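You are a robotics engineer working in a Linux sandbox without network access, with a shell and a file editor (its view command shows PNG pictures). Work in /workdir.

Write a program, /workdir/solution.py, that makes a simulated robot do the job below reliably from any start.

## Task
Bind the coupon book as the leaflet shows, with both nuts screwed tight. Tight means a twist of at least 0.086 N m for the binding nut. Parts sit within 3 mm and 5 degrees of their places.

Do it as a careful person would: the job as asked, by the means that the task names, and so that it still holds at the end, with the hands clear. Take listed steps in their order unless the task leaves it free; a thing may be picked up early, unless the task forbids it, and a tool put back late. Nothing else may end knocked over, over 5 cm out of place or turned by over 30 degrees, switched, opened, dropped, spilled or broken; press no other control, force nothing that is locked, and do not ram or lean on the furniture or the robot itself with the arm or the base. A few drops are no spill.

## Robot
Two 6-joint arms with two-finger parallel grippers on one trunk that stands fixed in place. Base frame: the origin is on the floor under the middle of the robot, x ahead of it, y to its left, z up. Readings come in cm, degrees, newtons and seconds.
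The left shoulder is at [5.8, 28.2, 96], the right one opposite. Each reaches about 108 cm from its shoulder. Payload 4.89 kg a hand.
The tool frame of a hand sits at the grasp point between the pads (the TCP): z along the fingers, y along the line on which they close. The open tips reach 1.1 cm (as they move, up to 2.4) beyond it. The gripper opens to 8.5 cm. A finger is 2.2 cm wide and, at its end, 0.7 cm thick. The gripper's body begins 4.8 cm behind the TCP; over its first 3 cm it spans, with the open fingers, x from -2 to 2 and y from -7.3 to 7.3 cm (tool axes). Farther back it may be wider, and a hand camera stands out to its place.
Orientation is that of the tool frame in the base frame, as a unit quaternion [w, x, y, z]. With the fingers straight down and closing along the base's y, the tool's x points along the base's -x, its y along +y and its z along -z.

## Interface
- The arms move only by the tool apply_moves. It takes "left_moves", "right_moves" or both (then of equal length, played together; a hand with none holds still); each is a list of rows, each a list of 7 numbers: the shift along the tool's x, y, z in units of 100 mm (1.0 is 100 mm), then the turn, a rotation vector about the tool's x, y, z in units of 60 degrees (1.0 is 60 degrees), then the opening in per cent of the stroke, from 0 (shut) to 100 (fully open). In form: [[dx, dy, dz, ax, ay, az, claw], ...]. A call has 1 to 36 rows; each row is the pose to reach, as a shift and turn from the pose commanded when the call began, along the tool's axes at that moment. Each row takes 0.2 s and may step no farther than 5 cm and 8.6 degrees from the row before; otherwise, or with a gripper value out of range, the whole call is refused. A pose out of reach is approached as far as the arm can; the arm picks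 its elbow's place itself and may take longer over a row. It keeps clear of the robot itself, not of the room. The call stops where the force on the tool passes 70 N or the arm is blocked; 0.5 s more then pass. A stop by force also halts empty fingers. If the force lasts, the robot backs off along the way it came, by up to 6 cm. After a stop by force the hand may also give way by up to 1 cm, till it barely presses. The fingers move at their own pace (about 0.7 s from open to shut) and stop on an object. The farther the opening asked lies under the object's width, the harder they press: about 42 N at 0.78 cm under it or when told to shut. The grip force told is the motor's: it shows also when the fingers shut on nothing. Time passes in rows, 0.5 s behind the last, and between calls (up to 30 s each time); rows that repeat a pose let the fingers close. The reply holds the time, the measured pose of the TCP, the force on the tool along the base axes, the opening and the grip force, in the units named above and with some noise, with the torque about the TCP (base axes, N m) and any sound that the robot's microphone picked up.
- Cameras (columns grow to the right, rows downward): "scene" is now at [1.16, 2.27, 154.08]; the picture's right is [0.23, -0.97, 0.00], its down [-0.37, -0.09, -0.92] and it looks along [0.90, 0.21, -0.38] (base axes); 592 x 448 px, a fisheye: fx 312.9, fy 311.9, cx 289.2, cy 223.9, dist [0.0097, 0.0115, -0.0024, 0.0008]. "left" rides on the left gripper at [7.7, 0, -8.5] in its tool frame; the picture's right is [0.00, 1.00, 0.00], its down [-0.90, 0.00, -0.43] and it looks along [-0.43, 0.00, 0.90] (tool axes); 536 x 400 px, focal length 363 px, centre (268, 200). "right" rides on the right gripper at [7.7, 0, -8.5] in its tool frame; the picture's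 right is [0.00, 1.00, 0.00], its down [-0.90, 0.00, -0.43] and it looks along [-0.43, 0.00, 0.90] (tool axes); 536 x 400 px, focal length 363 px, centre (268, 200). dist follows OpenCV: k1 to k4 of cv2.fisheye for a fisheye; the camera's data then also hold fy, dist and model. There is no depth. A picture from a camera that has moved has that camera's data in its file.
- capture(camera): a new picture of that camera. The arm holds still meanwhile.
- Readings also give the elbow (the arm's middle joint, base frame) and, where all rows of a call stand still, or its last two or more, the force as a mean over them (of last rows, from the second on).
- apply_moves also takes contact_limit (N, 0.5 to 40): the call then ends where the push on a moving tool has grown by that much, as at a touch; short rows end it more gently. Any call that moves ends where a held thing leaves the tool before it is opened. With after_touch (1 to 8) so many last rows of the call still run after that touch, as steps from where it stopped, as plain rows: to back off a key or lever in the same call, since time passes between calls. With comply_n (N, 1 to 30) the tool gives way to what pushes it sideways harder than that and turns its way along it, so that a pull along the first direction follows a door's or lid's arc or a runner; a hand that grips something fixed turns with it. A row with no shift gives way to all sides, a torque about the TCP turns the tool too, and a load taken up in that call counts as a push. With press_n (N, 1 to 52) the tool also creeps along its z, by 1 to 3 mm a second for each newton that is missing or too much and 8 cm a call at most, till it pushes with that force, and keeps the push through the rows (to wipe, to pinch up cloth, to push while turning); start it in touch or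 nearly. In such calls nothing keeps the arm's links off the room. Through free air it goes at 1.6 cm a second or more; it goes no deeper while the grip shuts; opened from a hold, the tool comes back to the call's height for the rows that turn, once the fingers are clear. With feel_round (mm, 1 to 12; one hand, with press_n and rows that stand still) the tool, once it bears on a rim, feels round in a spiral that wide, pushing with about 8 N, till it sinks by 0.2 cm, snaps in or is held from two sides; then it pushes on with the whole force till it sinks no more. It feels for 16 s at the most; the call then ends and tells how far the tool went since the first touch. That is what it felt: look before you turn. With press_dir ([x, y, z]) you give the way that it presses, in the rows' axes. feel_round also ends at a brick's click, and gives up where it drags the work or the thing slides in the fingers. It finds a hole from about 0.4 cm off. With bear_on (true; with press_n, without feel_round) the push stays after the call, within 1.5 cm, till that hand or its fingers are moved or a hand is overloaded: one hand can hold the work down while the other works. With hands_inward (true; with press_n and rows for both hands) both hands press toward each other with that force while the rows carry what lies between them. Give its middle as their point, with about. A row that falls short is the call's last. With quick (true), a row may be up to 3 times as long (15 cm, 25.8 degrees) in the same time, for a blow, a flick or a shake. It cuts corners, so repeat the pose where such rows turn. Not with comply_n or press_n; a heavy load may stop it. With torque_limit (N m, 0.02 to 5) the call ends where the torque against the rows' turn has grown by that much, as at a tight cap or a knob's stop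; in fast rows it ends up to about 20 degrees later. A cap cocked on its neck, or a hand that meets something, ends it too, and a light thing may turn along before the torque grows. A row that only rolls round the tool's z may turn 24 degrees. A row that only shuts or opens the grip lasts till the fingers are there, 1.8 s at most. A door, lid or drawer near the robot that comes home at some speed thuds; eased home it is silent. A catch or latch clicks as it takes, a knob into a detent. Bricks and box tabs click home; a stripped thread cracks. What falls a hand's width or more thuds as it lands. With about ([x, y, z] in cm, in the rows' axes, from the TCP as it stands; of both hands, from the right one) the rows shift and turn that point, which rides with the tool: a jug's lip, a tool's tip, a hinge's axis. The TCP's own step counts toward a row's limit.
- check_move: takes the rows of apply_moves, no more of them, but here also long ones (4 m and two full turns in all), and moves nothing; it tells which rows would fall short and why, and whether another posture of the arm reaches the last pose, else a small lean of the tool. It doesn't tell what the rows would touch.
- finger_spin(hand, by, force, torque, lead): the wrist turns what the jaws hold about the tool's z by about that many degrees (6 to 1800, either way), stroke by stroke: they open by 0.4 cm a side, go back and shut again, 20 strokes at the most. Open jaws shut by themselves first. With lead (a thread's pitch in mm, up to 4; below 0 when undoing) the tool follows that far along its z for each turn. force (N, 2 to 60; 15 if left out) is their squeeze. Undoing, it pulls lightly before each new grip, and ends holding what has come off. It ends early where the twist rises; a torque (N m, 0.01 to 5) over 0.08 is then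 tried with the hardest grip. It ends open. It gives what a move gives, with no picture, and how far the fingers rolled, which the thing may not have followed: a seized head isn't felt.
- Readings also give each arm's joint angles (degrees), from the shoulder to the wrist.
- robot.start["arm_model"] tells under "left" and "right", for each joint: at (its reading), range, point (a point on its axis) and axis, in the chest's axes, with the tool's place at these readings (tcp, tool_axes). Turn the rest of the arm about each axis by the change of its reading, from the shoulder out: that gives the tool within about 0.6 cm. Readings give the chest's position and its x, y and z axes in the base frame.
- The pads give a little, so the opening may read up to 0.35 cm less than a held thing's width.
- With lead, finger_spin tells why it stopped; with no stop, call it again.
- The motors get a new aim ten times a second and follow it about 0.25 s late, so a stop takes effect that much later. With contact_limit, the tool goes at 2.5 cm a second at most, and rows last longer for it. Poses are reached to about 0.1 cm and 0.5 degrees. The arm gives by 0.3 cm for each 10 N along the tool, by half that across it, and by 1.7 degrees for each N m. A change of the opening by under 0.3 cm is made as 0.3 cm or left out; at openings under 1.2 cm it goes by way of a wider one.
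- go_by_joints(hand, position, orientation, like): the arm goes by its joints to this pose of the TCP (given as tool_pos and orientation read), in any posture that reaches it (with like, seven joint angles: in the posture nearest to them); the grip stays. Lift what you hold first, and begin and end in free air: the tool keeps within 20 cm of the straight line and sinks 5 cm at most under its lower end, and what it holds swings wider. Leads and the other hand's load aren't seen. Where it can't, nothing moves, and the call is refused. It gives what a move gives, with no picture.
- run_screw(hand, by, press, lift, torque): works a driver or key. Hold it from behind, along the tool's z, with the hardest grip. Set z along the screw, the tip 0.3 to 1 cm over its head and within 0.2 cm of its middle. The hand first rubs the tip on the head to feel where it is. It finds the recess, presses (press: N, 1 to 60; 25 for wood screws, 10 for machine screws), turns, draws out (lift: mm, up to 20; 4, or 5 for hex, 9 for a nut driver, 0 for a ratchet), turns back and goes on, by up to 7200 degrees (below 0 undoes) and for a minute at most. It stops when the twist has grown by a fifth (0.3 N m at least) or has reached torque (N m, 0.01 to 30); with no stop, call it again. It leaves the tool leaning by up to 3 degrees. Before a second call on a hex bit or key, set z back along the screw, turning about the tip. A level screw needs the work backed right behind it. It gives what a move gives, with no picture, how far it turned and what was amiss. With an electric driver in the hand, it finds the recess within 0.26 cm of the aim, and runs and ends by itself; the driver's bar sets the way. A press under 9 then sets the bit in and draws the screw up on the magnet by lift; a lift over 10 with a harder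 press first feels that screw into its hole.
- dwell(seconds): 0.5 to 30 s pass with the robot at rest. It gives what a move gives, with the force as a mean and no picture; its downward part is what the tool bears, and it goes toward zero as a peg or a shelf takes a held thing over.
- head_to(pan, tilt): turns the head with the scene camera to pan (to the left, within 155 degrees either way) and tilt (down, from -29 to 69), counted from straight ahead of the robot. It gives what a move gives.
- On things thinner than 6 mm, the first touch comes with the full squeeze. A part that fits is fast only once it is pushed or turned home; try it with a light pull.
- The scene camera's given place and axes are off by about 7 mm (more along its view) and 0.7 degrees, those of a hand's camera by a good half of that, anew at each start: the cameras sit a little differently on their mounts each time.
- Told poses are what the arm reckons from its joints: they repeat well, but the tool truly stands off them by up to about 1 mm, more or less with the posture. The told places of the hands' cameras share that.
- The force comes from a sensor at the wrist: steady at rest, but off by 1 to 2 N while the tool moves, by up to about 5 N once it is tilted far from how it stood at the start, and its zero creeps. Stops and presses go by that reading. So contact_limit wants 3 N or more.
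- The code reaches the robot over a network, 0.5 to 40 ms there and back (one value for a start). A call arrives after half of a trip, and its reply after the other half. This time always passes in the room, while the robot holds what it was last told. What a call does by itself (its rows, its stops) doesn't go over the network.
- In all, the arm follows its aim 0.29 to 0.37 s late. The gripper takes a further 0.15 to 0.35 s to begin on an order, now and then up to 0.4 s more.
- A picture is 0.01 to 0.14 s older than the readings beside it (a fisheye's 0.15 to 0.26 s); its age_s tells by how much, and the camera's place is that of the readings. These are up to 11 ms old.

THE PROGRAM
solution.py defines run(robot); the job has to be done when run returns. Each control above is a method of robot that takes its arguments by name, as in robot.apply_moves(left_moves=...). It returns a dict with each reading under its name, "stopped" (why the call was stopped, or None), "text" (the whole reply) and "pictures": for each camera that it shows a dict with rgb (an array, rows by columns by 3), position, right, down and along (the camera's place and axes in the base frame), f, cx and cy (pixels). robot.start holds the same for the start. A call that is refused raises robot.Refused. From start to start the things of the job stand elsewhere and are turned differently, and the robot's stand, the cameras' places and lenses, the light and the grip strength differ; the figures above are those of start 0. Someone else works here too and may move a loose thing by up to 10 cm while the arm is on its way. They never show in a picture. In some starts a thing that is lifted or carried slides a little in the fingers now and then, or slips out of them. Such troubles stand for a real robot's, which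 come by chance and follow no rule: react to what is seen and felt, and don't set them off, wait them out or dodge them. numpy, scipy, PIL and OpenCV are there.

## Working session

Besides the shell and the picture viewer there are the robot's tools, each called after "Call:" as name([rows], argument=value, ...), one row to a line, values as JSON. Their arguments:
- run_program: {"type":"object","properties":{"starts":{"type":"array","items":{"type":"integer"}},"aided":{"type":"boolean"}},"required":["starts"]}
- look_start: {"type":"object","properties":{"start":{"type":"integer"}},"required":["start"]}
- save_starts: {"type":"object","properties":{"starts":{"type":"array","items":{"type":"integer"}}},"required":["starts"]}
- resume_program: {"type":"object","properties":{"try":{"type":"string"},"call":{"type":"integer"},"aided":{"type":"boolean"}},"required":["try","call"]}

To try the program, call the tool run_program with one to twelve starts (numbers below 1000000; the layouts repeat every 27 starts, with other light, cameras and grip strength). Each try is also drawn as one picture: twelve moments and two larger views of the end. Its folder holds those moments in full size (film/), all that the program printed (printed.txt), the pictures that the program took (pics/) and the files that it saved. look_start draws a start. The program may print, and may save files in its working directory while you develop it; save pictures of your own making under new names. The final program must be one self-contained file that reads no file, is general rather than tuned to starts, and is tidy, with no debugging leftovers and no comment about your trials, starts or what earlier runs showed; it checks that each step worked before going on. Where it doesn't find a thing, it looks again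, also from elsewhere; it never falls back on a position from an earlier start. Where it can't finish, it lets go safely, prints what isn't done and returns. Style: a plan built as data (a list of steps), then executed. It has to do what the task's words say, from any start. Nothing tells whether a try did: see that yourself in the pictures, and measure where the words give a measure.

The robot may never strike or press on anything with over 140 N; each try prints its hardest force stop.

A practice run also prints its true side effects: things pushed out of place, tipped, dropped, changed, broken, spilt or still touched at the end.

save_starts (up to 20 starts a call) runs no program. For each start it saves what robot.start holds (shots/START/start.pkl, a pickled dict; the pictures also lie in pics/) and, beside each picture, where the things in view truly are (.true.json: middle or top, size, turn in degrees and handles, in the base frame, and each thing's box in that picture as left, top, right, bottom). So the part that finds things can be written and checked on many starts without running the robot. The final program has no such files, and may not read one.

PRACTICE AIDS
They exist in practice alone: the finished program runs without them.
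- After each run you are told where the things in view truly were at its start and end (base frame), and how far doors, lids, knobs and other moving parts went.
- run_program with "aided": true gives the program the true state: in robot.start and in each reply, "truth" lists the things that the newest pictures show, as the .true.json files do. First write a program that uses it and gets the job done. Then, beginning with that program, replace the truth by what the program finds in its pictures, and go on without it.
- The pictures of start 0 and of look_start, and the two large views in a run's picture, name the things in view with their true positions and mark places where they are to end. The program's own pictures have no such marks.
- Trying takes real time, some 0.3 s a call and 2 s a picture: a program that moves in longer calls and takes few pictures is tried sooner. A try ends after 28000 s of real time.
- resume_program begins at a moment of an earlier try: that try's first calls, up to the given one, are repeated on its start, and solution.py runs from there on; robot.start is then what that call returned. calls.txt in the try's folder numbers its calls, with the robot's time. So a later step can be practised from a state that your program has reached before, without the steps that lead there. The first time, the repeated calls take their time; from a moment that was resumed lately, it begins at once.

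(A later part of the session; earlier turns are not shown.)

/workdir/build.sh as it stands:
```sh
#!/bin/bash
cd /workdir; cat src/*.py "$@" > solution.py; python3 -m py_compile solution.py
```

```bash
cd /workdir && cat src/e_nuts.py
```

```text
# ---------------------------------------------------------------- fetching a nut

NUT_BITE = 0.2
TILTS = (-28.0, 50.0)


def see_nut(bench, arm, nut, others):
    """Measure a nut from three sides; False if there is none about that place."""
    arm.asked, outlines = STROKE, []
    for yaw, tilt in ((90 * arm.side, 22), (90 * arm.side, -5), (0, -5)):
        view = bench.look_from(arm, tool_turn(yaw, tilt), nut.middle, (0.0, -1.0, 16.5))
        spots = brass_spots(view, nut.middle[2], others)
        spot = min(spots, key=lambda spot: np.linalg.norm(spot - nut.middle), default=None)
        if spot is None or np.linalg.norm(spot - nut.middle) > (1.6 if outlines else 3.0):
            return False
        if not outlines:
            nut.pose = shift(*spot)
        outlines.append((view, brass_outline(view, spot)))
    pose = shape_nut(outlines, nut.middle)
    if pose is not None:
        nut.pose = pose
    return pose is not None


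def find_nut(bench, goal):
    """The loose nut nearest to the goal, freshly measured; looks round about it, then all over the desk."""
    for search in (False, False, True, False, True, False):
        if search or not bench.nuts:
            note_nuts(bench, all_of(sweep(bench)))
        if not bench.nuts:
            continue
        nut = min(bench.nuts, key=lambda nut: np.linalg.norm(nut.middle - goal) + 20 * bench.failed.count(nut))
        arm = bench.nearest_arm(nut.middle)
        if see_nut(bench, arm, nut, bench.yellow_shapes()) and nut.middle[2] < bench.level + POST_HEIGHT:
            return nut
        bench.nuts.remove(nut)
        for spot in nut_spots(bench, bench.look_at(arm, nut.middle, 30.0)):
            if all(np.linalg.norm(spot - other.middle) > 1.5 for other in bench.nuts):
                bench.nuts.append(Nut(shift(*spot)))
    raise Trouble("no loose nut is in sight")


def nut_grip(bench, nut, yaw, tilt, bite):
    """The tool pose that takes the nut with the tips as near to bite past its middle as there is room for."""
    roofs = bench.roofs(but=nut)
    for depth in np.arange(bite, -0.05, -0.1):
        tool = shift(*nut.middle) @ tool_turn(yaw, tilt) @ shift(z=depth - tip_reach(2 * NUT_RADIUS))
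        if hand_room(tool, 2 * NUT_RADIUS, roofs) > 0.08:
            return tool, bite - depth
    return None, bite


def straight_grip(bench, arm, nut):
    """A tool pose along the axis of an upright nut, or None."""
    options = []
    for yaw in range(-120, 121, 15) if nut.upright else ():
        tool, short = nut_grip(bench, nut, yaw, 0.0, NUT_BITE)
        if tool is not None and arm.reaches(tool):
            room = headroom(carry(tool, hand_points(2 * NUT_RADIUS + 3 * GAP)), bench.roofs(but=nut), 0.6)
            options.append((5 * short + (room < 0) + 0.002 * abs(yaw) + bench.failed.count((nut, yaw)), yaw, tool))
    if not options:
        return None
    _, yaw, tool = min(options, key=lambda option: option[0])
    bench.failed.append((nut, yaw))
    return tool


def righting_grip(bench, nut):
    """An arm, its tool pose on the nut, and the tilt at which it holds the nut most nearly upright."""
    axis, options = nut.pose[:3, 2], []
    heading = np.degrees(np.arctan2(axis[1], axis[0]))
    yaws = (heading, heading - 180 * np.sign(heading)) if 1 < slope_of(nut.pose) < 179 else range(-120, 121, 30)
    for arm, yaw, tilt in product(bench.arms, yaws, (0, -10, -20, -28, 15, 30, 45)):
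        tool, short = nut_grip(bench, nut, yaw, tilt, 0.45)
        if tool is not None and arm.reaches(tool):
            lean = np.degrees(np.arctan2(*carry(turn(z=-yaw), axis)[[0, 2]]))
            lean = lean if abs(lean) < 179 else np.copysign(180, tilt - 10)
            then = np.clip(tilt - lean, *TILTS)
            cost = (0.06 * abs(tilt - lean - then) + 0.01 * abs(tilt) + 4 * short + 0.002 * abs(yaw)
                    + 0.4 * max(arm.stretch(tool) + 3 - FULL_STRETCH, 0) + 0.02 * abs(nut.middle[1] - arm.shoulder[1])
                    + bench.failed.count((nut, arm, tilt)))
            options.append((cost, arm, tool, tilt, then))
    if not options:
        bench.failed.append(nut)
        raise Trouble("no hand can get at the nut")
    _, arm, tool, tilt, then = min(options, key=lambda option: option[0])
    bench.failed.append((nut, arm, tilt))
    return arm, tool, then


def pick_nut(bench, arm, nut, tool):
    """Look at the nut once more from just above, then take it and lift it."""
    bench.use(arm).asked = 5.0
    bench.travel(arm, shift(z=4.5) @ tool)
    seen = find_cap(arm.look(), nut.pose)
    if seen is None:
        raise Trouble("the nut is no longer where it was")
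    tool = shift(*(seen - nut.middle) / 2) @ tool
    nut.pose = shift(*(seen - nut.middle) / 2) @ nut.pose
    close_on(bench, arm, tool, 2 * NUT_RADIUS, False, nut.name)
    arm.load = (nut, shift(y=-(inverse(arm.pose) @ nut.pose)[1, 3]) @ inverse(arm.pose) @ nut.pose)
    arm.set_fingers(0.0)
    bench.go(arm, bench.raised(arm, arm.aim), step=1.2)


def free_place(bench, nut, near, usable):
    """The usable place on the board nearest to a point that has room all round a nut."""
    places = carry(bench.board, box_points(np.arange(-11, 12, 2.0), np.arange(-31, 32, 2.0), (NUT_HEIGHT / 2,)))
    around, roofs = np.vstack([radius * circle(16) for radius in (0.8, 1.6, 2.4, 3.2)]), bench.roofs(but=nut)
    for place in places[np.linalg.norm(places - near, axis=1).argsort()]:
        if headroom(place + around - 0.4 * UP, roofs) > 0 and usable(place):
            return place
    raise Trouble("there is no room to set the nut down")


def stand_up(bench, nut, worker, near):
    """Set a nut upright in a free place near a point, where the working arm can take it."""
    arm, tool, tilt = righting_grip(bench, nut)
    held = inverse(tool) @ nut.pose

    def tools_at(place):
        tools = [tool_turn(yaw, tilt) for yaw in sorted((0, 90, -90), key=lambda yaw: abs(yaw - tool_angles(tool)[0]))]
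        tools = [placed(each, place + 0.4 * UP - carry(each, held[:3, 3])) for each in tools]
        return [each for each in tools
                if arm.reaches(each, 1.0) and hand_room(shift(z=0.6) @ each, 2 * NUT_RADIUS, bench.roofs(but=nut)) > 0]

    place = free_place(bench, nut, near,
                       lambda place: worker.reaches(shift(*place + 2 * UP) @ tool_turn(0), 3.0) and tools_at(place))
    pick_nut(bench, arm, nut, tool)
    set_down(bench, arm, shift(z=-0.4) @ tools_at(place)[0] @ arm.load[1])
    nut.pose = shift(*place)


def fetch_nut(bench, arm, goal):
    """Get a nut into this hand, upright and in line with the fingers."""
    for _ in range(5):
        nut = find_nut(bench, goal)
        tool = straight_grip(bench, arm, nut)
        if tool is not None:
            return pick_nut(bench, arm, nut, tool)
        stand_up(bench, nut, arm, nut.middle)
        goal = nut.middle
    raise Trouble("the nut would not stand upright")


# ---------------------------------------------------------------- screwing

PITCH = 0.08
SWING = 115.0
RING_GRIP = 0.35
TWIST = 0.13
LEAST_TWIST = 0.092


def over_post(book, post):
    return shift(*carry(book, TIPS[post]) + 3.0 * UP) @ tool_turn(0)


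def arms_for(bench, book, post, spare):
    return [arm for arm in bench.arms if arm.reaches(over_post(book, post), spare)]


def before_book(bench):
    return carry(bench.book, BACK.middle) - [4.0, 0.0, 0.0]


def bring_nearer(bench, posts):
    """Slide the book till these posts are within reach, or else clear a nut out of its way."""
    rim, roofs = carry(bench.book, BACK.points - BACK.thick / 2 * UP), bench.roofs(but=BACK)
    for way in sorted(box_points(np.arange(0, -15, -0.5), np.arange(-6, 6.1, 1.0), (0,)), key=np.linalg.norm):
        goal = shift(*way) @ bench.book
        if all(arms_for(bench, goal, post, 1.0) for post in posts) and all(
                headroom(rim + way * share, roofs, 0.4) > 0 for share in (0.25, 0.5, 0.75, 1.0)):
            return slide_book(bench, goal)
    nut = find_nut(bench, before_book(bench))
    stand_up(bench, nut, bench.nearest_arm(nut.middle), before_book(bench) - [12.0, 0.0, 0.0])


def choose_post(bench):
    """The post to do next and the arm for it: the nearer arm, unless its grip is the weaker and weak."""
    posts = sorted({0, 1} - bench.tight)
    for _ in range(4):
        for post in posts:
            arms = arms_for(bench, bench.book, post, 0.2)
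            if arms:
                return post, min(arms, key=lambda arm: arm.stretch(over_post(bench.book, post)) - 4 * min(arm.strength, 23))
        bring_nearer(bench, posts)
    raise Trouble("the post is out of reach")


def nut_slide(view, arm):
    """How far the held nut shows from where it was taken, across the camera's line of sight."""
    pose = view.tool @ arm.load[1]
    outline = brass_outline(view, pose[:3, 3])
    centre = view.project(pose[:3, 3])
    ends = outline[np.abs(outline[:, 0] - centre[0]) < 0.55 * view.scale_at(pose[:3, 3])]
    ends = ends[ends[:, 1] < centre[1]]
    return np.median(outline_misses(view, ends, pose)) if len(ends) > 2 else np.inf


def set_on_post(bench, arm, post):
    """Lower the held nut onto the post's end."""
    nut, held = arm.load
    view = bench.look_from(arm, tool_turn(np.clip(yaw_of(bench.book) + 90 * np.sign(TIPS[post, 1]), -130, 130), 20),
                           carry(bench.book, TIPS[post]), (0.0, -3.0, 17.0))
    if abs(nut_slide(view, arm)) > 0.2:
        raise Trouble("the nut has slid in the fingers")
    if not measure_book(bench, view, (post,), BAR) or post in bench.capped:
        raise Trouble("the post is not where it was")
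    middle = carry(bench.book, TIPS[post]) + NUT_HEIGHT / 2 * UP
    tool = placed(tool_turn(SWING), middle - carry(tool_turn(SWING), held[:3, 3]))
    bench.travel(arm, shift(z=0.6) @ tool)
    touched = arm.feel(shift(z=-0.4) @ tool, force=3.0, step=0.1)
    bench.check_load(arm)
    if not touched or abs(arm.pose[2, 3] - tool[2, 3]) > 0.35:
        raise Trouble("the nut did not come down on the post")
    arm.load = None
    bench.nuts.remove(nut)
    bench.capped.add(post)


def ease_off(arm):
    """Open the fingers and take the push off."""
    arm.set_fingers(2 * (NUT_RADIUS + GAP))
    arm.follow([shift(z=1.1) @ arm.aim] * 2)
    arm.aim = arm.pose


def grip_anew(bench, arm, tips, yaw=SWING):
    """Take the nut with the finger tips level with this point on its axis; returns the wrist's idle twist."""
    tool = shift(*tips + tip_reach(2 * NUT_RADIUS) * UP) @ tool_turn(yaw)
    arm.asked = 2 * (NUT_RADIUS + GAP)
    if np.linalg.norm(arm.aim[:3, 3] - tool[:3, 3]) > 2.0:
        bench.travel(bench.use(arm), shift(z=1.5) @ tool)
    elif abs(tool_angles(arm.aim)[0] - yaw) > 5:
        arm.roll(tool_angles(arm.aim)[0] - yaw, settle=0)
    idle = arm.moment[2]
    if arm.move(tool, step=0.5, contact_limit=8.0):
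        raise Trouble("the fingers met something beside the nut")
    idle = (idle + arm.moment[2]) / 2
    arm.set_fingers(0.0)
    if abs(arm.opening - 2 * NUT_RADIUS) > 0.25:
        raise Trouble("the nut is not on the post")
    return idle


def run_down(bench, arm, foot, height, press):
    """Turn the nut, stroke by stroke, till it bears on the bar; the press keeps the book from turning with it."""
    for _ in range(int(height / PITCH * 360 / (2 * SWING)) + 3):
        if not arm.holds():
            grip_anew(bench, arm, foot + (height + RING_GRIP + 0.1) * UP)
        arm.follow([arm.aim] * 4, press_n=press)
        stopped = arm.roll(2 * SWING, step=12.0, press_n=press, torque_limit=0.07)
        height = max(height - PITCH * (SWING - tool_angles(arm.pose)[0]) / 360, 0.0)
        ease_off(arm)
        if stopped and height < 0.15:
            return


def feel_twist(bench, arm, foot, yaw, press):
    """Turn the nut by its knurled ring in small steps; returns the greatest twist felt and the fingers' clearance.

    The stroke ends before slipping fingers reach the bar, whose drag would be felt as twist.
    """
    idle, twists = grip_anew(bench, arm, foot + RING_GRIP * UP, yaw), [0.0] * 3
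    arm.follow([arm.aim] * 4, press_n=press)
    greatest, clear = 0.0, True
    while clear and greatest < TWIST and len(twists) < 19:
        arm.roll(5.0, press_n=press)
        clear = arm.pose[2, 3] - tip_reach(arm.opening) > foot[2] + 0.06
        twists.append(arm.moment[2] - idle)
        greatest = max(greatest, clear * np.mean(twists[-3:]))
    ease_off(arm)
    return greatest, clear


def tighten(bench, arm, foot, press):
    """Returns the twist reached; weak fingers slip short of the full one and work the nut on in several strokes."""
    foot = np.r_[foot[:2], touch(bench, arm, foot, (yaw_of(bench.book) + 90) % 180 - 90)[2]]
    arm.move(shift(z=1.2) @ arm.aim, settle=0)
    reached, needed = 0.0, TWIST
    for _ in range(12):
        yaw = tool_angles(arm.aim)[0]
        twist, clear = feel_twist(bench, arm, foot, yaw if yaw > -45 else SWING, press)
        reached = max(reached, twist)
        if reached >= needed:
            return reached
        if reached > 0.07:
            needed = max(needed - 0.008, LEAST_TWIST)
        if clear and twist > 0.05:
            press = min(press + 1.5, 16.0)
    raise Trouble("the nut does not get tight")


def nut_height(bench, arm, post):
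    """How far above its seat the nut on this post sits, by pictures."""
    seat = bench.book @ seat_of_nut(post)
    nut = Nut(shift(z=0.2) @ seat)
    if not see_nut(bench, arm, nut, bench.yellow_shapes(but=post)) or np.linalg.norm(nut.middle[:2] - seat[:2, 3]) > 0.5:
        raise Trouble("the nut is not on the post")
    return max(nut.middle[2] - seat[2, 3], 0.0)


def bind_post(bench):
    """Put a nut on one post and screw it tight."""
    if bench.unsure:
        find_book(bench)
    bench.home = bench.book if bench.home is None else bench.home
    post, arm = choose_post(bench)
    if post in bench.capped:
        height = nut_height(bench, arm, post)
    else:
        fetch_nut(bench, arm, before_book(bench))
        set_on_post(bench, arm, post)
        height = POST_HEIGHT - seat_of(BAR)[2, 3]
    foot, press = carry(bench.book @ seat_of(BAR), HOLES[post]), float(np.clip(0.42 * arm.strength, 7.0, 12.0))
    run_down(bench, arm, foot, height, press)
    twist = tighten(bench, arm, foot, press)
    find_book(bench, arm)
    if nut_height(bench, arm, post) > 0.25:
        raise Trouble("the nut does not sit on the bar")
    bench.tight.add(post)
    print(f"A nut is tight, with a twist of {twist:.3f} N m.")


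def bring_home(bench):
    """Slide the book back if the screwing has shifted it."""
    if bench.unsure:
        find_book(bench)
    for _ in range(3):
        if np.abs(carry(inverse(bench.home) @ bench.book, HOLES) - HOLES)[:, :2].max() < 0.2:
            return
        slide_book(bench, bench.home)
    raise Trouble("the book does not come to its place")
```

```bash
cd /workdir && ./build.sh log.py && nproc && free -g
```

```text
2
               total        used        free      shared  buff/cache   available
Mem:               3           0           3           0           0           3
Swap:              0           0           0
```

Call:
run_program(starts=[81,86,107,87,88,96,90,97,104,91,84,82])

```text
start 81: the program ran to its end; ended at 822 s after 488 calls; force stops 0; side effects: none; picture: runs/025_start81/film.png
truly, at the start (base frame, cm): blue coupon middle [76.3, 6.7, 75.6], turned -90.0 degrees; green coupon middle [67.4, -36.3, 75.6], turned -90.0 degrees; yellow coupon middle [67.5, 6.7, 75.6], turned -90.0 degrees; pink coupon middle [76.2, -36.3, 75.6], turned -90.0 degrees; front cover middle [85.5, 6.7, 75.6], turned -90.0 degrees; binding bar middle [86.2, -41.3, 75.0], turned -61.0 degrees; binding nut middle [93.1, -33.8, 75.2], turned 122.0 degrees; back cover middle [78.7, -14.8, 76.0], turned -90.0 degrees; brown work board middle [78.7, -14.8, 74.7], turned -90.0 degrees
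truly, at the end (base frame, cm): blue coupon middle [84.1, -13.8, 75.0], turned -159.0 degrees; green coupon middle [84.1, -13.9, 75.2], turned -159.0 degrees; yellow coupon middle [84.1, -13.8, 75.4], turned -159.0 degrees; pink coupon middle [84.1, -13.9, 75.6], turned -159.0 degrees; front cover middle [84.2, -14.2, 75.8], turned -159.0 degrees; binding bar middle [84.8, -15.7, 76.4], turned 21.0 degrees; binding nut middle [89.6, -14.0, 77.5], turned 49.0 degrees; brown work board middle [78.7, -14.8, 74.7], turned -90.0 degrees
209 Trying to screw the first nut tight: the nut did not come down on the post.
333 Trying to screw the first nut tight: the book is not in sight.
358 Trying to screw the first nut tight: the book is not in sight.
383 Trying to screw the first nut tight: the book is not in sight.
408 Trying to screw the first nut tight: the book is not in sight.
433 Trying to screw the first nut tight: the book is not in sight.
458 Trying to screw the first nut tight: the book is not in sight.
483 Trying to screw the first nut tight: the book is not in sight.
486 Not done: screw the first nut tight; screw the second nut tight; leave the book where it lay.

start 86: the program ran to its end; ended at 831 s after 446 calls; force stops 0; side effects: none; picture: runs/025_start86/film.png
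truly, at the start (base frame, cm): blue coupon middle [86.3, 21.7, 75.6], turned -90.0 degrees; green coupon middle [77.4, -21.3, 75.6], turned -90.0 degrees; yellow coupon middle [77.5, 21.7, 75.6], turned -90.0 degrees; pink coupon middle [86.2, -21.3, 75.6], turned -90.0 degrees; front cover middle [95.5, 21.7, 75.6], turned -90.0 degrees; binding bar middle [92.9, -24.1, 75.0], turned -81.0 degrees; binding nut middle [84.7, -10.3, 75.2], turned -33.0 degrees; binding nut middle [72.2, 11.2, 74.9], turned -75.0 degrees
truly, at the end (base frame, cm): blue coupon middle [88.7, 0.2, 75.0], turned -90.0 degrees; green coupon middle [88.8, 0.2, 75.2], turned -90.0 degrees; yellow coupon middle [88.7, 0.2, 75.4], turned -90.0 degrees; pink coupon middle [88.7, 0.2, 75.6], turned -90.0 degrees; front cover middle [89.1, 0.2, 75.8], turned -90.0 degrees; binding bar middle [90.7, 0.2, 76.4], turned -90.0 degrees; binding nut middle [90.8, 5.2, 77.5], turned -168.0 degrees; binding nut middle [90.8, -4.8, 77.5], turned -86.0 degrees
312 A nut is tight, with a twist of 0.132 N m.
432 A nut is tight, with a twist of 0.140 N m.

start 107: the program ran to its end; ended at 854 s after 456 calls; force stops 0; side effects: none; picture: runs/025_start107/film.png
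truly, at the start (base frame, cm): blue coupon middle [86.3, 16.7, 75.6], turned -90.0 degrees; green coupon middle [77.4, -26.3, 75.6], turned -90.0 degrees; yellow coupon middle [77.5, 16.7, 75.6], turned -90.0 degrees; pink coupon middle [86.2, -26.3, 75.6], turned -90.0 degrees; front cover middle [95.5, 16.7, 75.6], turned -90.0 degrees; binding bar middle [74.9, -4.7, 75.0], turned -61.0 degrees; binding nut middle [82.9, -6.3, 75.2], turned 46.0 degrees; binding nut middle [91.2, -15.0, 75.2], turned 69.0 degrees
truly, at the end (base frame, cm): blue coupon middle [88.5, -4.8, 75.0], turned -90.0 degrees; green coupon middle [88.6, -4.9, 75.2], turned -90.0 degrees; yellow coupon middle [88.5, -4.9, 75.4], turned -90.0 degrees; pink coupon middle [88.6, -4.9, 75.6], turned -90.0 degrees; front cover middle [89.0, -4.9, 75.8], turned -90.0 degrees; binding bar middle [90.6, -4.9, 76.4], turned -90.0 degrees; binding nut middle [90.6, -9.9, 77.5], turned -100.0 degrees
190 Trying to screw the first nut tight: the nut has slid in the fingers.
216 Trying to screw the first nut tight: the nut has slid in the fingers.
328 A nut is tight, with a twist of 0.132 N m.
442 A nut is tight, with a twist of 0.165 N m.

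start 87: the program ran to its end; ended at 865 s after 458 calls; force stops 0; side effects: none; picture: runs/025_start87/film.png
truly, at the start (base frame, cm): blue coupon middle [81.3, 21.7, 75.6], turned -90.0 degrees; green coupon middle [72.4, -21.3, 75.6], turned -90.0 degrees; yellow coupon middle [72.5, 21.7, 75.6], turned -90.0 degrees; pink coupon middle [81.2, -21.3, 75.6], turned -90.0 degrees; front cover middle [90.5, 21.7, 75.6], turned -90.0 degrees; binding bar middle [95.3, -17.0, 75.0], turned -75.0 degrees; binding nut middle [69.0, 7.6, 75.2], turned 49.0 degrees; binding nut middle [95.2, -1.9, 75.2], turned -46.0 degrees; back cover middle [83.7, 0.2, 76.0], turned -90.0 degrees; brown work board middle [83.7, 0.2, 74.7], turned -90.0 degrees
truly, at the end (base frame, cm): front cover middle [84.2, 0.1, 75.8], turned -90.0 degrees; binding bar middle [85.9, 0.1, 76.4], turned -91.0 degrees; binding nut middle [86.0, 5.1, 77.5], turned -80.0 degrees; binding nut middle [85.9, -4.9, 77.5], turned 151.0 degrees
175 Trying to put the binding bar on the posts: the binding bar does not lie on the posts.
331 A nut is tight, with a twist of 0.133 N m.
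456 A nut is tight, with a twist of 0.137 N m.

start 88: the program ran to its end; ended at 804 s after 503 calls; force stops 0; side effects: none; picture: runs/025_start88/film.png
truly, at the start (base frame, cm): blue coupon middle [76.3, 16.7, 75.6], turned -90.0 degrees; green coupon middle [67.4, -26.3, 75.6], turned -90.0 degrees; yellow coupon middle [67.5, 16.7, 75.6], turned -90.0 degrees; pink coupon middle [76.2, -26.3, 75.6], turned -90.0 degrees; front cover middle [85.5, 16.7, 75.6], turned -90.0 degrees; binding bar middle [64.0, -6.2, 75.0], turned 84.0 degrees; binding nut middle [94.8, -24.1, 75.0], turned -160.0 degrees; binding nut middle [95.0, 19.4, 74.9], turned 49.0 degrees; back cover middle [78.7, -4.8, 76.0], turned -90.0 degrees; brown work board middle [78.7, -4.8, 74.7], turned -90.0 degrees
truly, at the end (base frame, cm): front cover middle [72.8, -15.1, 75.8], turned -118.0 degrees; binding bar middle [74.2, -15.9, 76.4], turned 62.0 degrees; binding nut middle [94.9, 19.3, 74.9], turned 50.0 degrees; back cover middle [72.5, -14.9, 76.0], turned -117.0 degrees
167 Trying to put the binding bar on the posts: the binding bar is not in sight.
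188 Trying to put the binding bar on the posts: the binding bar is not in sight.
209 Trying to put the binding bar on the posts: the binding bar is not in sight.
241 Trying to put the binding bar on the posts: the binding bar is not held as it should be.
331 Trying to screw the first nut tight: the nut did not come down on the post.
357 Trying to screw the first nut tight: the book is not in sight.
380 Trying to screw the first nut tight: the book is not in sight.
403 Trying to screw the first nut tight: the book is not in sight.
426 Trying to screw the first nut tight: the book is not in sight.
449 Trying to screw the first nut tight: the book is not in sight.
472 Trying to screw the first nut tight: the book is not in sight.
498 Trying to screw the first nut tight: the book is not in sight.
501 Not done: screw the first nut tight; screw the second nut tight; leave the book where it lay.

start 96: the program ran to its end; ended at 1108 s after 622 calls; force stops 0; side effects: none; picture: runs/025_start96/film.png
truly, at the start (base frame, cm): blue coupon middle [81.3, 6.7, 75.6], turned -90.0 degrees; green coupon middle [72.4, -36.3, 75.6], turned -90.0 degrees; yellow coupon middle [72.5, 6.7, 75.6], turned -90.0 degrees; pink coupon middle [81.2, -36.3, 75.6], turned -90.0 degrees; front cover middle [90.5, 6.7, 75.6], turned -90.0 degrees; binding bar middle [93.7, -33.9, 75.0], turned -168.0 degrees; binding nut middle [66.9, -10.9, 74.9], turned 71.0 degrees; back cover middle [83.7, -14.8, 76.0], turned -90.0 degrees; brown work board middle [83.7, -14.8, 74.7], turned -90.0 degrees
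truly, at the end (base frame, cm): blue coupon middle [83.8, -14.9, 75.0], turned -90.0 degrees; green coupon middle [83.8, -14.9, 75.2], turned -90.0 degrees; yellow coupon middle [83.7, -14.9, 75.4], turned -90.0 degrees; pink coupon middle [83.8, -14.9, 75.6], turned -90.0 degrees; front cover middle [84.2, -14.8, 75.8], turned -90.0 degrees; binding bar middle [85.8, -14.9, 76.4], turned 90.0 degrees; binding nut middle [85.8, -19.8, 77.5], turned 131.0 degrees
377 Trying to screw the first nut tight: the nut does not get tight.
455 A nut is tight, with a twist of 0.102 N m.
608 A nut is tight, with a twist of 0.095 N m.

start 90: the program ran to its end; ended at 789 s after 427 calls; force stops 0; side effects: none; picture: runs/025_start90/film.png
truly, at the start (base frame, cm): blue coupon middle [86.3, 6.7, 75.6], turned -90.0 degrees; green coupon middle [77.4, -36.3, 75.6], turned -90.0 degrees; yellow coupon middle [77.5, 6.7, 75.6], turned -90.0 degrees; pink coupon middle [86.2, -36.3, 75.6], turned -90.0 degrees; front cover middle [95.5, 6.7, 75.6], turned -90.0 degrees; binding bar middle [96.4, -25.2, 75.0], turned 179.0 degrees; binding nut middle [93.1, -33.1, 75.2], turned -95.0 degrees; binding nut middle [79.5, -18.9, 75.2], turned 138.0 degrees
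truly, at the end (base frame, cm): blue coupon middle [88.7, -14.9, 75.0], turned -90.0 degrees; green coupon middle [88.7, -14.9, 75.2], turned -90.0 degrees; yellow coupon middle [88.7, -14.9, 75.4], turned -90.0 degrees; pink coupon middle [88.6, -14.9, 75.6], turned -90.0 degrees; front cover middle [89.1, -14.9, 75.8], turned -90.0 degrees; binding bar middle [90.7, -14.8, 76.4], turned 90.0 degrees; binding nut middle [90.8, -9.8, 77.5], turned 4.0 degrees
269 A nut is tight, with a twist of 0.142 N m.
280 Trying to screw the second nut tight: the fingers missed the binding nut.
411 A nut is tight, with a twist of 0.143 N m.

start 97: the program ran to its end; ended at 795 s after 425 calls; force stops 0; side effects: none; picture: runs/025_start97/film.png
truly, at the start (base frame, cm): blue coupon middle [86.3, 6.7, 75.6], turned -90.0 degrees; green coupon middle [77.4, -36.3, 75.6], turned -90.0 degrees; yellow coupon middle [77.5, 6.7, 75.6], turned -90.0 degrees; pink coupon middle [86.2, -36.3, 75.6], turned -90.0 degrees; front cover middle [95.5, 6.7, 75.6], turned -90.0 degrees; binding bar middle [92.8, -32.7, 75.0], turned -77.0 degrees; binding nut middle [80.0, -23.6, 75.2], turned -19.0 degrees; binding nut middle [72.7, -9.0, 75.0], turned 119.0 degrees
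truly, at the end (base frame, cm): blue coupon middle [88.6, -14.7, 75.0], turned -90.0 degrees; green coupon middle [88.7, -14.8, 75.2], turned -90.0 degrees; yellow coupon middle [88.7, -14.8, 75.4], turned -90.0 degrees; pink coupon middle [88.6, -14.8, 75.6], turned -90.0 degrees; front cover middle [89.1, -14.7, 75.8], turned -90.0 degrees; binding bar middle [90.7, -14.8, 76.4], turned 90.0 degrees; binding nut middle [90.8, -19.8, 77.5], turned 64.0 degrees
281 A nut is tight, with a twist of 0.135 N m.
423 A nut is tight, with a twist of 0.135 N m.

start 104: the program ran to its end; ended at 846 s after 456 calls; force stops 0; side effects: none; picture: runs/025_start104/film.png
truly, at the start (base frame, cm): blue coupon middle [81.3, 16.7, 75.6], turned -90.0 degrees; green coupon middle [72.4, -26.3, 75.6], turned -90.0 degrees; yellow coupon middle [72.5, 16.7, 75.6], turned -90.0 degrees; pink coupon middle [81.2, -26.3, 75.6], turned -90.0 degrees; front cover middle [90.5, 16.7, 75.6], turned -90.0 degrees; binding bar middle [92.2, -33.1, 75.0], turned -102.0 degrees; binding nut middle [86.5, -17.6, 75.2], turned -4.0 degrees; back cover middle [83.7, -4.8, 76.0], turned -90.0 degrees; brown work board middle [83.7, -4.8, 74.7], turned -90.0 degrees
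truly, at the end (base frame, cm): blue coupon middle [83.7, -4.9, 75.0], turned -89.0 degrees; green coupon middle [83.6, -4.9, 75.2], turned -89.0 degrees; yellow coupon middle [83.7, -4.9, 75.4], turned -89.0 degrees; pink coupon middle [83.6, -5.0, 75.6], turned -89.0 degrees; front cover middle [84.1, -4.9, 75.8], turned -89.0 degrees; binding bar middle [85.7, -4.9, 76.4], turned -89.0 degrees; binding nut middle [85.7, -9.9, 77.5], turned -137.0 degrees
297 A nut is tight, with a twist of 0.120 N m.
454 A nut is tight, with a twist of 0.108 N m.

start 91: the program ran to its end; ended at 765 s after 393 calls; force stops 0; side effects: none; picture: runs/025_start91/film.png
truly, at the start (base frame, cm): blue coupon middle [81.2, 6.7, 75.6], turned -90.0 degrees; green coupon middle [72.4, -36.3, 75.6], turned -90.0 degrees; yellow coupon middle [72.4, 6.7, 75.6], turned -90.0 degrees; pink coupon middle [81.2, -36.3, 75.6], turned -90.0 degrees; front cover middle [90.4, 6.7, 75.6], turned -90.0 degrees; binding bar middle [75.6, -12.8, 75.0], turned -80.0 degrees; binding nut middle [96.4, -39.2, 75.2], turned 16.0 degrees; back cover middle [83.7, -14.8, 76.0], turned -90.0 degrees; brown work board middle [83.7, -14.8, 74.7], turned -90.0 degrees
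truly, at the end (base frame, cm): blue coupon middle [83.7, -14.9, 75.0], turned -90.0 degrees; green coupon middle [83.7, -14.9, 75.2], turned -90.0 degrees; yellow coupon middle [83.7, -14.9, 75.4], turned -90.0 degrees; pink coupon middle [83.7, -14.9, 75.6], turned -90.0 degrees; front cover middle [84.1, -14.9, 75.8], turned -90.0 degrees; binding bar middle [85.7, -14.9, 76.4], turned -90.0 degrees
270 A nut is tight, with a twist of 0.143 N m.
281 Trying to screw the second nut tight: the fingers missed the binding nut.
391 A nut is tight, with a twist of 0.140 N m.

start 84: the program ran to its end; ended at 753 s after 396 calls; force stops 0; side effects: none; picture: runs/025_start84/film.png
truly, at the start (base frame, cm): blue coupon middle [76.3, 16.7, 75.6], turned -90.0 degrees; green coupon middle [67.4, -26.3, 75.6], turned -90.0 degrees; yellow coupon middle [67.5, 16.7, 75.6], turned -90.0 degrees; pink coupon middle [76.2, -26.3, 75.6], turned -90.0 degrees; front cover middle [85.5, 16.7, 75.6], turned -90.0 degrees; binding bar middle [89.0, -27.1, 75.0], turned -89.0 degrees; binding nut middle [90.7, -12.3, 75.2], turned 70.0 degrees; binding nut middle [68.6, 0.3, 75.2], turned 27.0 degrees; back cover middle [78.7, -4.8, 76.0], turned -90.0 degrees; brown work board middle [78.7, -4.8, 74.7], turned -90.0 degrees
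truly, at the end (base frame, cm): blue coupon middle [78.7, -4.9, 75.0], turned -89.0 degrees; green coupon middle [78.7, -5.0, 75.2], turned -89.0 degrees; yellow coupon middle [78.7, -5.0, 75.4], turned -89.0 degrees; pink coupon middle [78.7, -5.0, 75.6], turned -89.0 degrees; front cover middle [79.1, -4.9, 75.8], turned -89.0 degrees; binding bar middle [80.7, -4.9, 76.4], turned 91.0 degrees; binding nut middle [80.7, 0.1, 77.5], turned -109.0 degrees
179 Trying to put the binding bar on the posts: the binding bar does not lie on the posts.
288 A nut is tight, with a twist of 0.133 N m.
394 A nut is tight, with a twist of 0.145 N m.

start 82: the program ran to its end; ended at 838 s after 439 calls; force stops 0; side effects: none; picture: runs/025_start82/film.png
truly, at the start (base frame, cm): blue coupon middle [76.2, 1.7, 75.6], turned -90.0 degrees; green coupon middle [67.4, -41.3, 75.6], turned -90.0 degrees; yellow coupon middle [67.4, 1.7, 75.6], turned -90.0 degrees; pink coupon middle [76.2, -41.3, 75.6], turned -90.0 degrees; front cover middle [85.4, 1.7, 75.6], turned -90.0 degrees; binding bar middle [90.8, -40.2, 75.0], turned 120.0 degrees; binding nut middle [69.4, -18.7, 75.2], turned 80.0 degrees; binding nut middle [69.5, -23.8, 75.2], turned -21.0 degrees; back cover middle [78.7, -19.8, 76.0], turned -90.0 degrees; brown work board middle [78.7, -19.8, 74.7], turned -90.0 degrees
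truly, at the end (base frame, cm): blue coupon middle [78.7, -19.9, 75.0], turned -90.0 degrees; yellow coupon middle [78.6, -19.9, 75.4], turned -90.0 degrees; front cover middle [79.0, -19.9, 75.8], turned -89.0 degrees; binding bar middle [80.7, -19.9, 76.4], turned -89.0 degrees; back cover middle [78.7, -19.9, 76.0], turned -90.0 degrees; brown work board middle [78.8, -19.8, 74.7], turned -90.0 degrees
173 Trying to put the binding bar on the posts: the binding bar caught on a post.
333 A nut is tight, with a twist of 0.125 N m.
437 A nut is tight, with a twist of 0.135 N m.
```

```bash
cd /workdir && cat lg.sh && ./lg.sh 025_start81 230 | sed -n 1,400p | awk '$1>=160 && $1<=340' | cut -c1-230
```

```text
#!/bin/bash
sed -E -e "s/[\"'](left|right) joints allow[^\"]*\",? ?//g" -e 's/; the commanded pose now lies[^"[]*//g' -e 's/\[ *"stopped in row[^]]*\]//' -e 's/ +/ /g' runs/$1*/log.txt | cut -c1-${2:-220}
162 see_load [ 1.42 -0.03 2.32] [ 76.01 -18.46 83.93 -0.45 0.1 -179.54] 1.6 19.7 [ 0.4 -0.8 0. ]
162 measure_book True [ 80.76 -14.89 74.94 -0. 0. -0.01] set()
165 see_load [ 1.46 -0.02 2.35] [ 80.78 -14.89 78.68 -0.56 -0.23 179.97] 1.6 20.3 [ 1.2 -1.1 0.1]
166 stir_down True [ 0.02 -0.02 -0.06]
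167 see_load [ 1.48 -0.02 2.32] [ 80.8 -14.86 77.81 -0.77 0.01 179.94] 1.6 20.9 [ 0.9 -0.8 0.7]
173 is_seated binding bar True [ 80.77 -14.86 74.91 -0. -0. -0.06]
173 STEP screw the first nut tight 300.0
173 choose_post 0 right
179 hole_seen False [0.56 0.01 0.83]
179 hole_seen False [-0.55 -0.01 -0.83]
179 see_nut True right [ 94.68 -12.86 74.9 ] [0.56 0.01 0.83]
179 straight_grip right None
179 righting_grip right [ 94.27 -12.86 77.27] [ 0.52 -10. -0. ] -28.0
181 find_cap [-0.03 -0.02 0. ]
184 close_on [ 0.04 -0.06 0.01] 1.8 16.4 [ 0.9 -0.1 -0.4]
188 reply apply_moves 324.4 stopped in row 9 (right hand): the force on the tool changed by as much as was asked; the commanded pose now l []
198 hole_seen False [-0.04 0.02 1. ]
198 hole_seen False [ 0.02 -0.01 -1. ]
198 hole_seen False [-0.04 0.02 1. ]
198 hole_seen False [ 0.02 -0.01 -1. ]
198 see_nut True right [ 89.49 -13.83 75.18] [0. 0. 1.]
198 straight_grip right (array([ 89.49, -13.83, 77.44]), array([0., 0., 0.]))
200 find_cap [ 0.01 -0.03 0. ]
203 close_on [-0.01 -0.02 -0.04] 1.84 16.4 [ 0.5 -0.8 -0.5]
207 nut_slide -0.08589297762876758
207 find_cap None
207 measure_book True [ 80.79 -14.85 75.09 -0. 0. 0.06] set()
209 PRINT Trying to screw the first nut tight: the nut did not come down on the post.
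213 reply apply_moves 370.3 stopped in row 2 (right hand): the force on the tool changed by as much as was asked; the commanded pose now l []
221 find_cap [0.27 0.04 0. ]
221 find_cap None
221 measure_book True [ 84.89 -15.77 74.91 -0. 0. -68.31] {0}
221 choose_post 0 right
227 hole_seen False [0.03 0.04 1. ]
227 hole_seen False [ 0.06 -0.11 -0.99]
227 hole_seen False [0.03 0.04 1. ]
227 hole_seen False [ 0.06 -0.11 -0.99]
227 see_nut True right [ 89.5 -13.86 77.88] [0. 0. 1.]
227 nut_height 0.3674756912203918
230 grip_anew [ 89.54 -13.92 77.73] [ 89.57 -13.97 80.14] 1.88 0.0
232 roll 230.0 False [ 89.7 -13.8 80.03] -115 [ 2.2 1.4 12.7] 0.0
237 grip_anew [ 89.54 -13.92 77.67] [ 89.54 -13.97 80.13] 1.84 -0.015
239 roll 230.0 False [ 89.63 -13.91 79.97] -115 [-0.2 -0.8 11.1] 0.0
244 grip_anew [ 89.54 -13.92 77.62] [ 89.52 -13.93 80.05] 1.8 0.005
246 roll 230.0 False [ 89.59 -14. 79.9 ] -115 [-0.7 -2.1 12. ] 0.0
251 grip_anew [ 89.54 -13.92 77.57] [ 89.58 -13.87 80.06] 1.8 0.005
253 roll 230.0 False [ 89.63 -13.92 79.93] -115 [ 0. -1.9 11.5] 0.02
258 grip_anew [ 89.54 -13.92 77.52] [ 89.55 -13.88 79.96] 1.8 -0.005
260 roll 230.0 False [ 89.64 -13.86 79.79] -115 [ 0.8 -1.4 12.1] 0.02
265 grip_anew [ 89.54 -13.92 77.47] [ 89.51 -13.93 79.93] 1.8 -0.01
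267 roll 230.0 False [ 89.6 -13.85 79.75] -115 [-0.6 -1.6 12.5] -0.01
272 grip_anew [ 89.54 -13.92 77.42] [ 89.49 -13.93 79.84] 1.8 0.0
274 roll 230.0 False [ 89.61 -13.88 79.69] -115 [-0.6 -1.7 13. ] -0.01
279 grip_anew [ 89.54 -13.92 77.37] [ 89.55 -13.96 79.86] 1.8 -0.01
281 roll 230.0 False [ 89.65 -13.89 79.69] -115 [ 1.9 0.2 11.3] 0.0
286 grip_anew [ 89.54 -13.92 77.36] [ 89.6 -13.88 79.91] 1.8 -0.01
288 reply apply_moves 534.4 stopped in row 12 (right hand): the torque grew by the amount asked; the commanded pose is now the measured on []
288 roll 230.0 True [ 89.67 -13.95 79.87] -6 [0.4 0.6 1.6] -0.05
292 reply apply_moves 543.9 stopped in row 12 (right hand): the force on the tool changed by as much as was asked; the commanded pose now []
292 touch [ 89.54 -13.92 76.91] [ 89.59 -13.92 76.9 ] [ 1.4 -0.5 -0.3]
296 grip_anew [ 89.54 -13.92 77.25] [ 89.53 -13.92 79.68] 1.84 0.0
310 feel_twist 12.0 (np.float64(0.15666666666666668), np.True_) 0.04/0.31/84 0.04/0.31/84 0.05/0.30/80 0.05/0.29/80 0.08/0.29/80 0.07/0.28/80 0.08/0.28/80 0.10/0.28/80 0.12/0.27/80 0.16/0.28/84 0.19/0.26/84 None
313 find_cap [ 0.11 -0.04 0. ]
313 find_cap None
313 find_cap None
313 find_cap None
313 find_cap [ 0.11 -0.04 0. ]
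313 find_cap None
313 measure_book False [ 84.89 -15.77 74.91 -0. 0. -68.31] {0}
315 measure_book True [ 84.84 -15.72 74.89 0. 0. -69.38] {0}
317 find_cap [ 0.1 -0.05 0. ]
317 find_cap None
317 find_cap None
317 find_cap None
317 find_cap [ 0.1 -0.05 0. ]
317 find_cap None
317 measure_book False [ 84.84 -15.72 74.89 0. 0. -69.38] {0}
333 find_cap [ 0.1 -0.04 0. ]
333 find_cap None
333 find_cap None
333 find_cap None
333 find_cap [ 0.1 -0.04 0. ]
333 find_cap None
333 measure_book False [ 84.84 -15.73 74.94 0. 0. -69.33] {0}
333 PRINT Trying to screw the first nut tight: the book is not in sight.
338 find_cap [ 0.1 -0.05 0. ]
338 find_cap None
338 find_cap None
338 find_cap None
338 find_cap [ 0.1 -0.05 0. ]
338 find_cap None
338 measure_book False [ 84.89 -15.77 74.91 -0. 0. -68.31] {0}
340 measure_book True [ 84.84 -15.73 74.89 0. 0. -69.39] {0}
```

View /workdir/runs/025_start81/film.png

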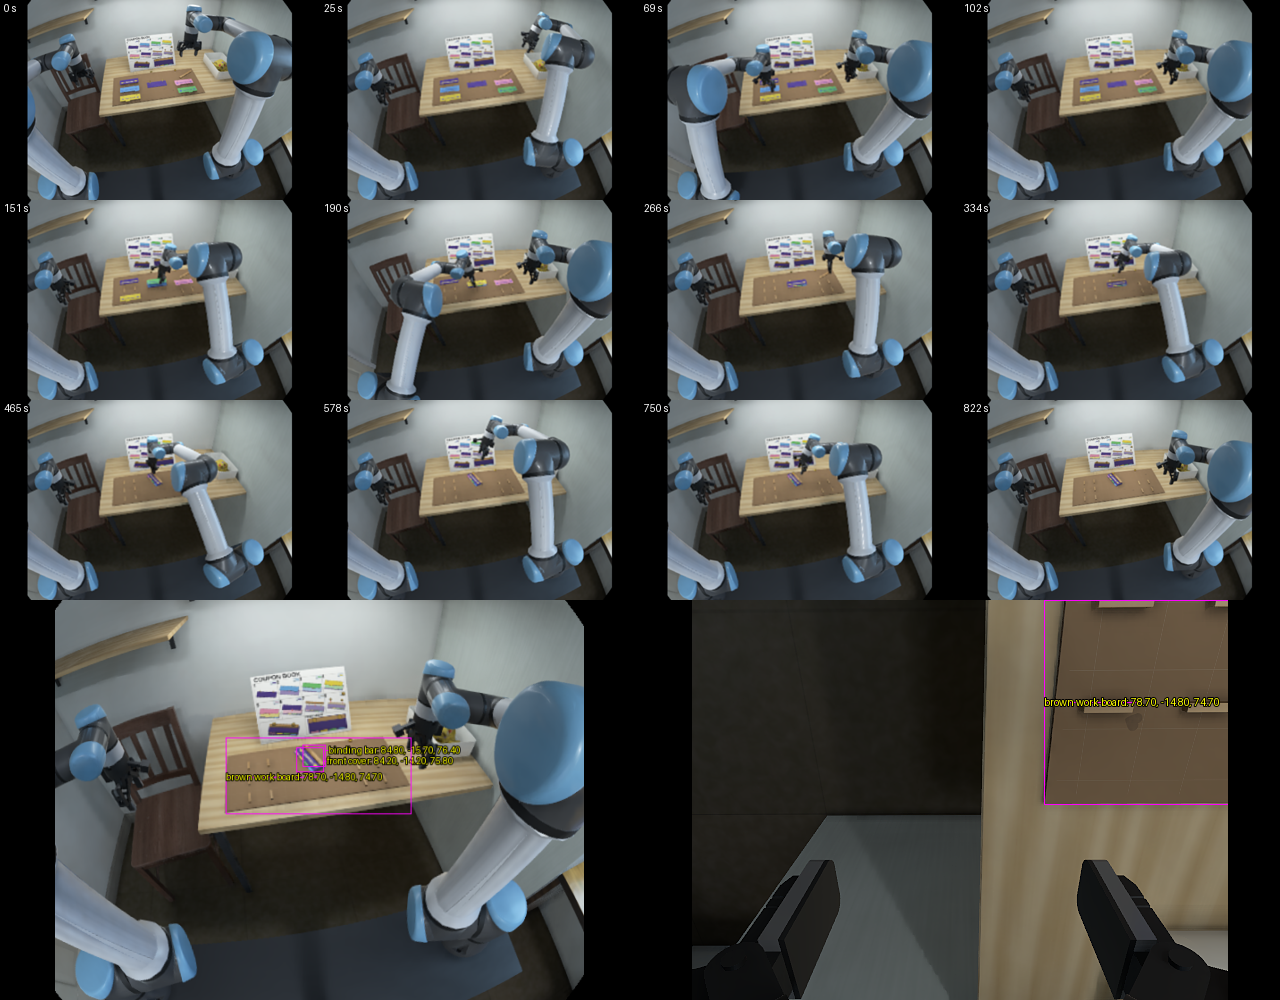

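```bash
cd /workdir && sed -n 204,216p runs/025_start81/calls.txt | cut -c1-300; ls runs/025_start81 | head -30; ./lg.sh 025_start88 230 | awk '$1>=140 && $1<=360' | grep -v find_cap | cut -c1-230
```

```text
204 350.1 s apply_moves
205 351.9 s apply_moves
206 356.5 s apply_moves
207 356.5 s capture
208 359.2 s apply_moves
209 362.2 s apply_moves
210 363.6 s apply_moves
211 368.6 s apply_moves
212 369.4 s apply_moves
213 370.3 s apply_moves
214 372.1 s apply_moves
215 373.3 s apply_moves
216 374.9 s apply_moves
calls.txt
film
film.png
log.txt
pics
printed.txt
solution.py
state_0.txt
state_106.txt
state_127.txt
state_148.txt
state_173.txt
state_43.txt
state_64.txt
state_85.txt
141 see_load [ 1.77 -1.62 1.94] [75.13 -1.25 84.67 -0.18 0.01 -0.4 ] 5.08 18.2 [ 0.3 -0.4 -0.4]
141 measure_book True [80.71 -4.77 74.84 -0. -0. 0.13] set()
144 see_load [ 1.79 -1.65 1.91] [80.68 -4.8 77.96 -0.19 -0.16 0.08] 5.08 17.4 [ 0.1 -0.9 -0.5]
145 reply apply_moves 246.4 stopped in row 5 (left hand): the force on the tool changed by as much as was asked; the commanded pose now li []
147 stir_down True [0. 0.01 0.02]
148 see_load [ 1.81 -1.67 1.93] [80.74 -4.79 77.16 0.39 -0.27 0.1 ] 5.08 18.1 [ 0.2 -1.1 -0.7]
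154 is_seated front cover True [80.68 -4.83 74.84 0. 0. 0.07]
154 STEP put the binding bar on the posts 259.9
167 PRINT Trying to put the binding bar on the posts: the binding bar is not in sight.
172 is_seated binding bar False [80.68 -4.83 74.84 0. 0. 0.07]
174 measure_book True [80.69 -4.84 74.79 0. 0. 0.06] set()
174 is_seated binding bar False [80.69 -4.84 74.79 0. 0. 0.06]
188 PRINT Trying to put the binding bar on the posts: the binding bar is not in sight.
193 is_seated binding bar False [80.69 -4.84 74.79 0. 0. 0.06]
195 measure_book True [80.67 -4.86 74.82 0. 0. 0.07] set()
195 is_seated binding bar False [80.67 -4.86 74.82 0. 0. 0.07]
209 PRINT Trying to put the binding bar on the posts: the binding bar is not in sight.
214 is_seated binding bar False [80.67 -4.86 74.82 0. 0. 0.07]
216 measure_book True [80.68 -4.82 74.8 0. 0. 0.02] set()
216 is_seated binding bar False [80.68 -4.82 74.8 0. 0. 0.02]
232 see_plate binding bar True [63.99 -6.21 75.47 -0.17 0.18 -5.47]
232 choose_grip binding bar ('right', (-1, 15, 1.8, 0), False)
235 see_plate binding bar True [64. -6.2 75.46 -0.17 0.45 -5.47]
238 close_on [0.02 0. 0.01] 1.6 16.8 [-0.2 0.5 0.1]
241 PRINT Trying to put the binding bar on the posts: the binding bar is not held as it should be.
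244 reply apply_moves 390.2 stopped in row 11 (right hand): the force on the tool changed by as much as was asked; the commanded pose now []
253 is_seated binding bar False [80.68 -4.82 74.8 0. 0. 0.02]
255 measure_book True [80.66 -4.83 74.81 0. 0. 0.05] set()
255 is_seated binding bar False [80.66 -4.83 74.81 0. 0. 0.05]
255 choose_grip binding bar ('right', (1, 15, 1.8, 0), False)
257 see_plate binding bar True [64.07 -6.22 75.5 0.79 -0.17 -5.48]
260 close_on [ 0. -0.02 0.03] 1.6 16.8 [ 0.3 -0.1 0.5]
262 see_load [1.38 0.04 2.39] [64.08 -6.24 79.96 0.17 -0.5 -5.36] 1.6 16.7 [ 0. -0.2 -1.2]
264 see_load [1.42 0.03 2.39] [76.3 -8.43 84.94 0.05 -2.26 -0.08] 1.6 16.9 [-0.5 0.8 -0.7]
264 measure_book True [80.7 -4.84 74.78 0. 0. 0.03] set()
267 see_load [ 1.41 -0. 2.36] [80.68 -4.88 78.49 0.52 1.79 -0.03] 1.6 16.7 [-0.1 -0.1 -0.1]
268 stir_down True [ 0.01 -0.01 0.03]
269 see_load [1.44 0.02 2.34] [80.7 -4.85 77.76 0.53 2. -0.01] 1.6 17.3 [ 0.4 -0.5 -1. ]
275 is_seated binding bar True [80.66 -4.85 74.78 -0. -0. 0.04]
275 STEP screw the first nut tight 435.3
275 choose_post 0 left
281 hole_seen False [0.52 0.01 0.85]
281 hole_seen False [-0.53 -0.01 -0.85]
281 see_nut True right [ 94.71 -24.11 74.66] [-0.53 -0.01 -0.85]
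281 straight_grip left None
281 righting_grip right [ 94.71 -24.11 76.96] [0.9 0. 0. ] 50.0
286 close_on [-0.06 -0.02 0.04] 1.8 17.9 [-0.4 -0.4 0. ]
291 reply apply_moves 464.9 stopped in row 9 (right hand): the force on the tool changed by as much as was asked; the commanded pose now l []
301 hole_seen False [-0.02 1. 0.09]
301 hole_seen False [ 0.04 -0.99 -0.16]
301 see_nut True right [ 71.86 -15.5 75.37] [-0.02 1. 0.09]
301 straight_grip left None
301 righting_grip right [ 71.84 -14.82 77.25] [-88.63 -20. -0. ] 50.0
306 close_on [-0.01 -0.02 -0.02] 1.8 17.7 [-0.6 0.1 0.1]
310 reply apply_moves 501.6 stopped in row 7 (right hand): the force on the tool changed by as much as was asked; the commanded pose now l []
319 hole_seen False [-0.06 0.02 1. ]
319 hole_seen False [ 0.04 -0.02 -1. ]
319 hole_seen False [-0.06 0.02 1. ]
319 hole_seen False [ 0.04 -0.02 -1. ]
319 see_nut True right [ 71.75 -16.13 75.09] [-0. -0. 1.]
319 straight_grip left (array([ 71.75, -16.13, 77.34]), array([0., 0., 0.]))
325 close_on [ 0.02 -0.06 0.04] 1.8 17.4 [ 0.5 -0.5 -0.3]
329 nut_slide -0.13054354791917094
329 measure_book True [80.71 -4.79 75.09 0. -0. -0.06] set()
331 PRINT Trying to screw the first nut tight: the nut did not come down on the post.
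333 reply apply_moves 546.7 stopped in row 15 (left hand): the held thing left the tool; the commanded pose is now the measured one []
338 measure_book False [80.71 -4.79 75.09 0. -0. -0.06] set()
340 measure_book True [ 75.66 -13.16 74.81 0. 0. -27.5 ] set()
343 measure_book False [ 75.66 -13.16 74.81 0. 0. -27.5 ] set()
357 PRINT Trying to screw the first nut tight: the book is not in sight.
```

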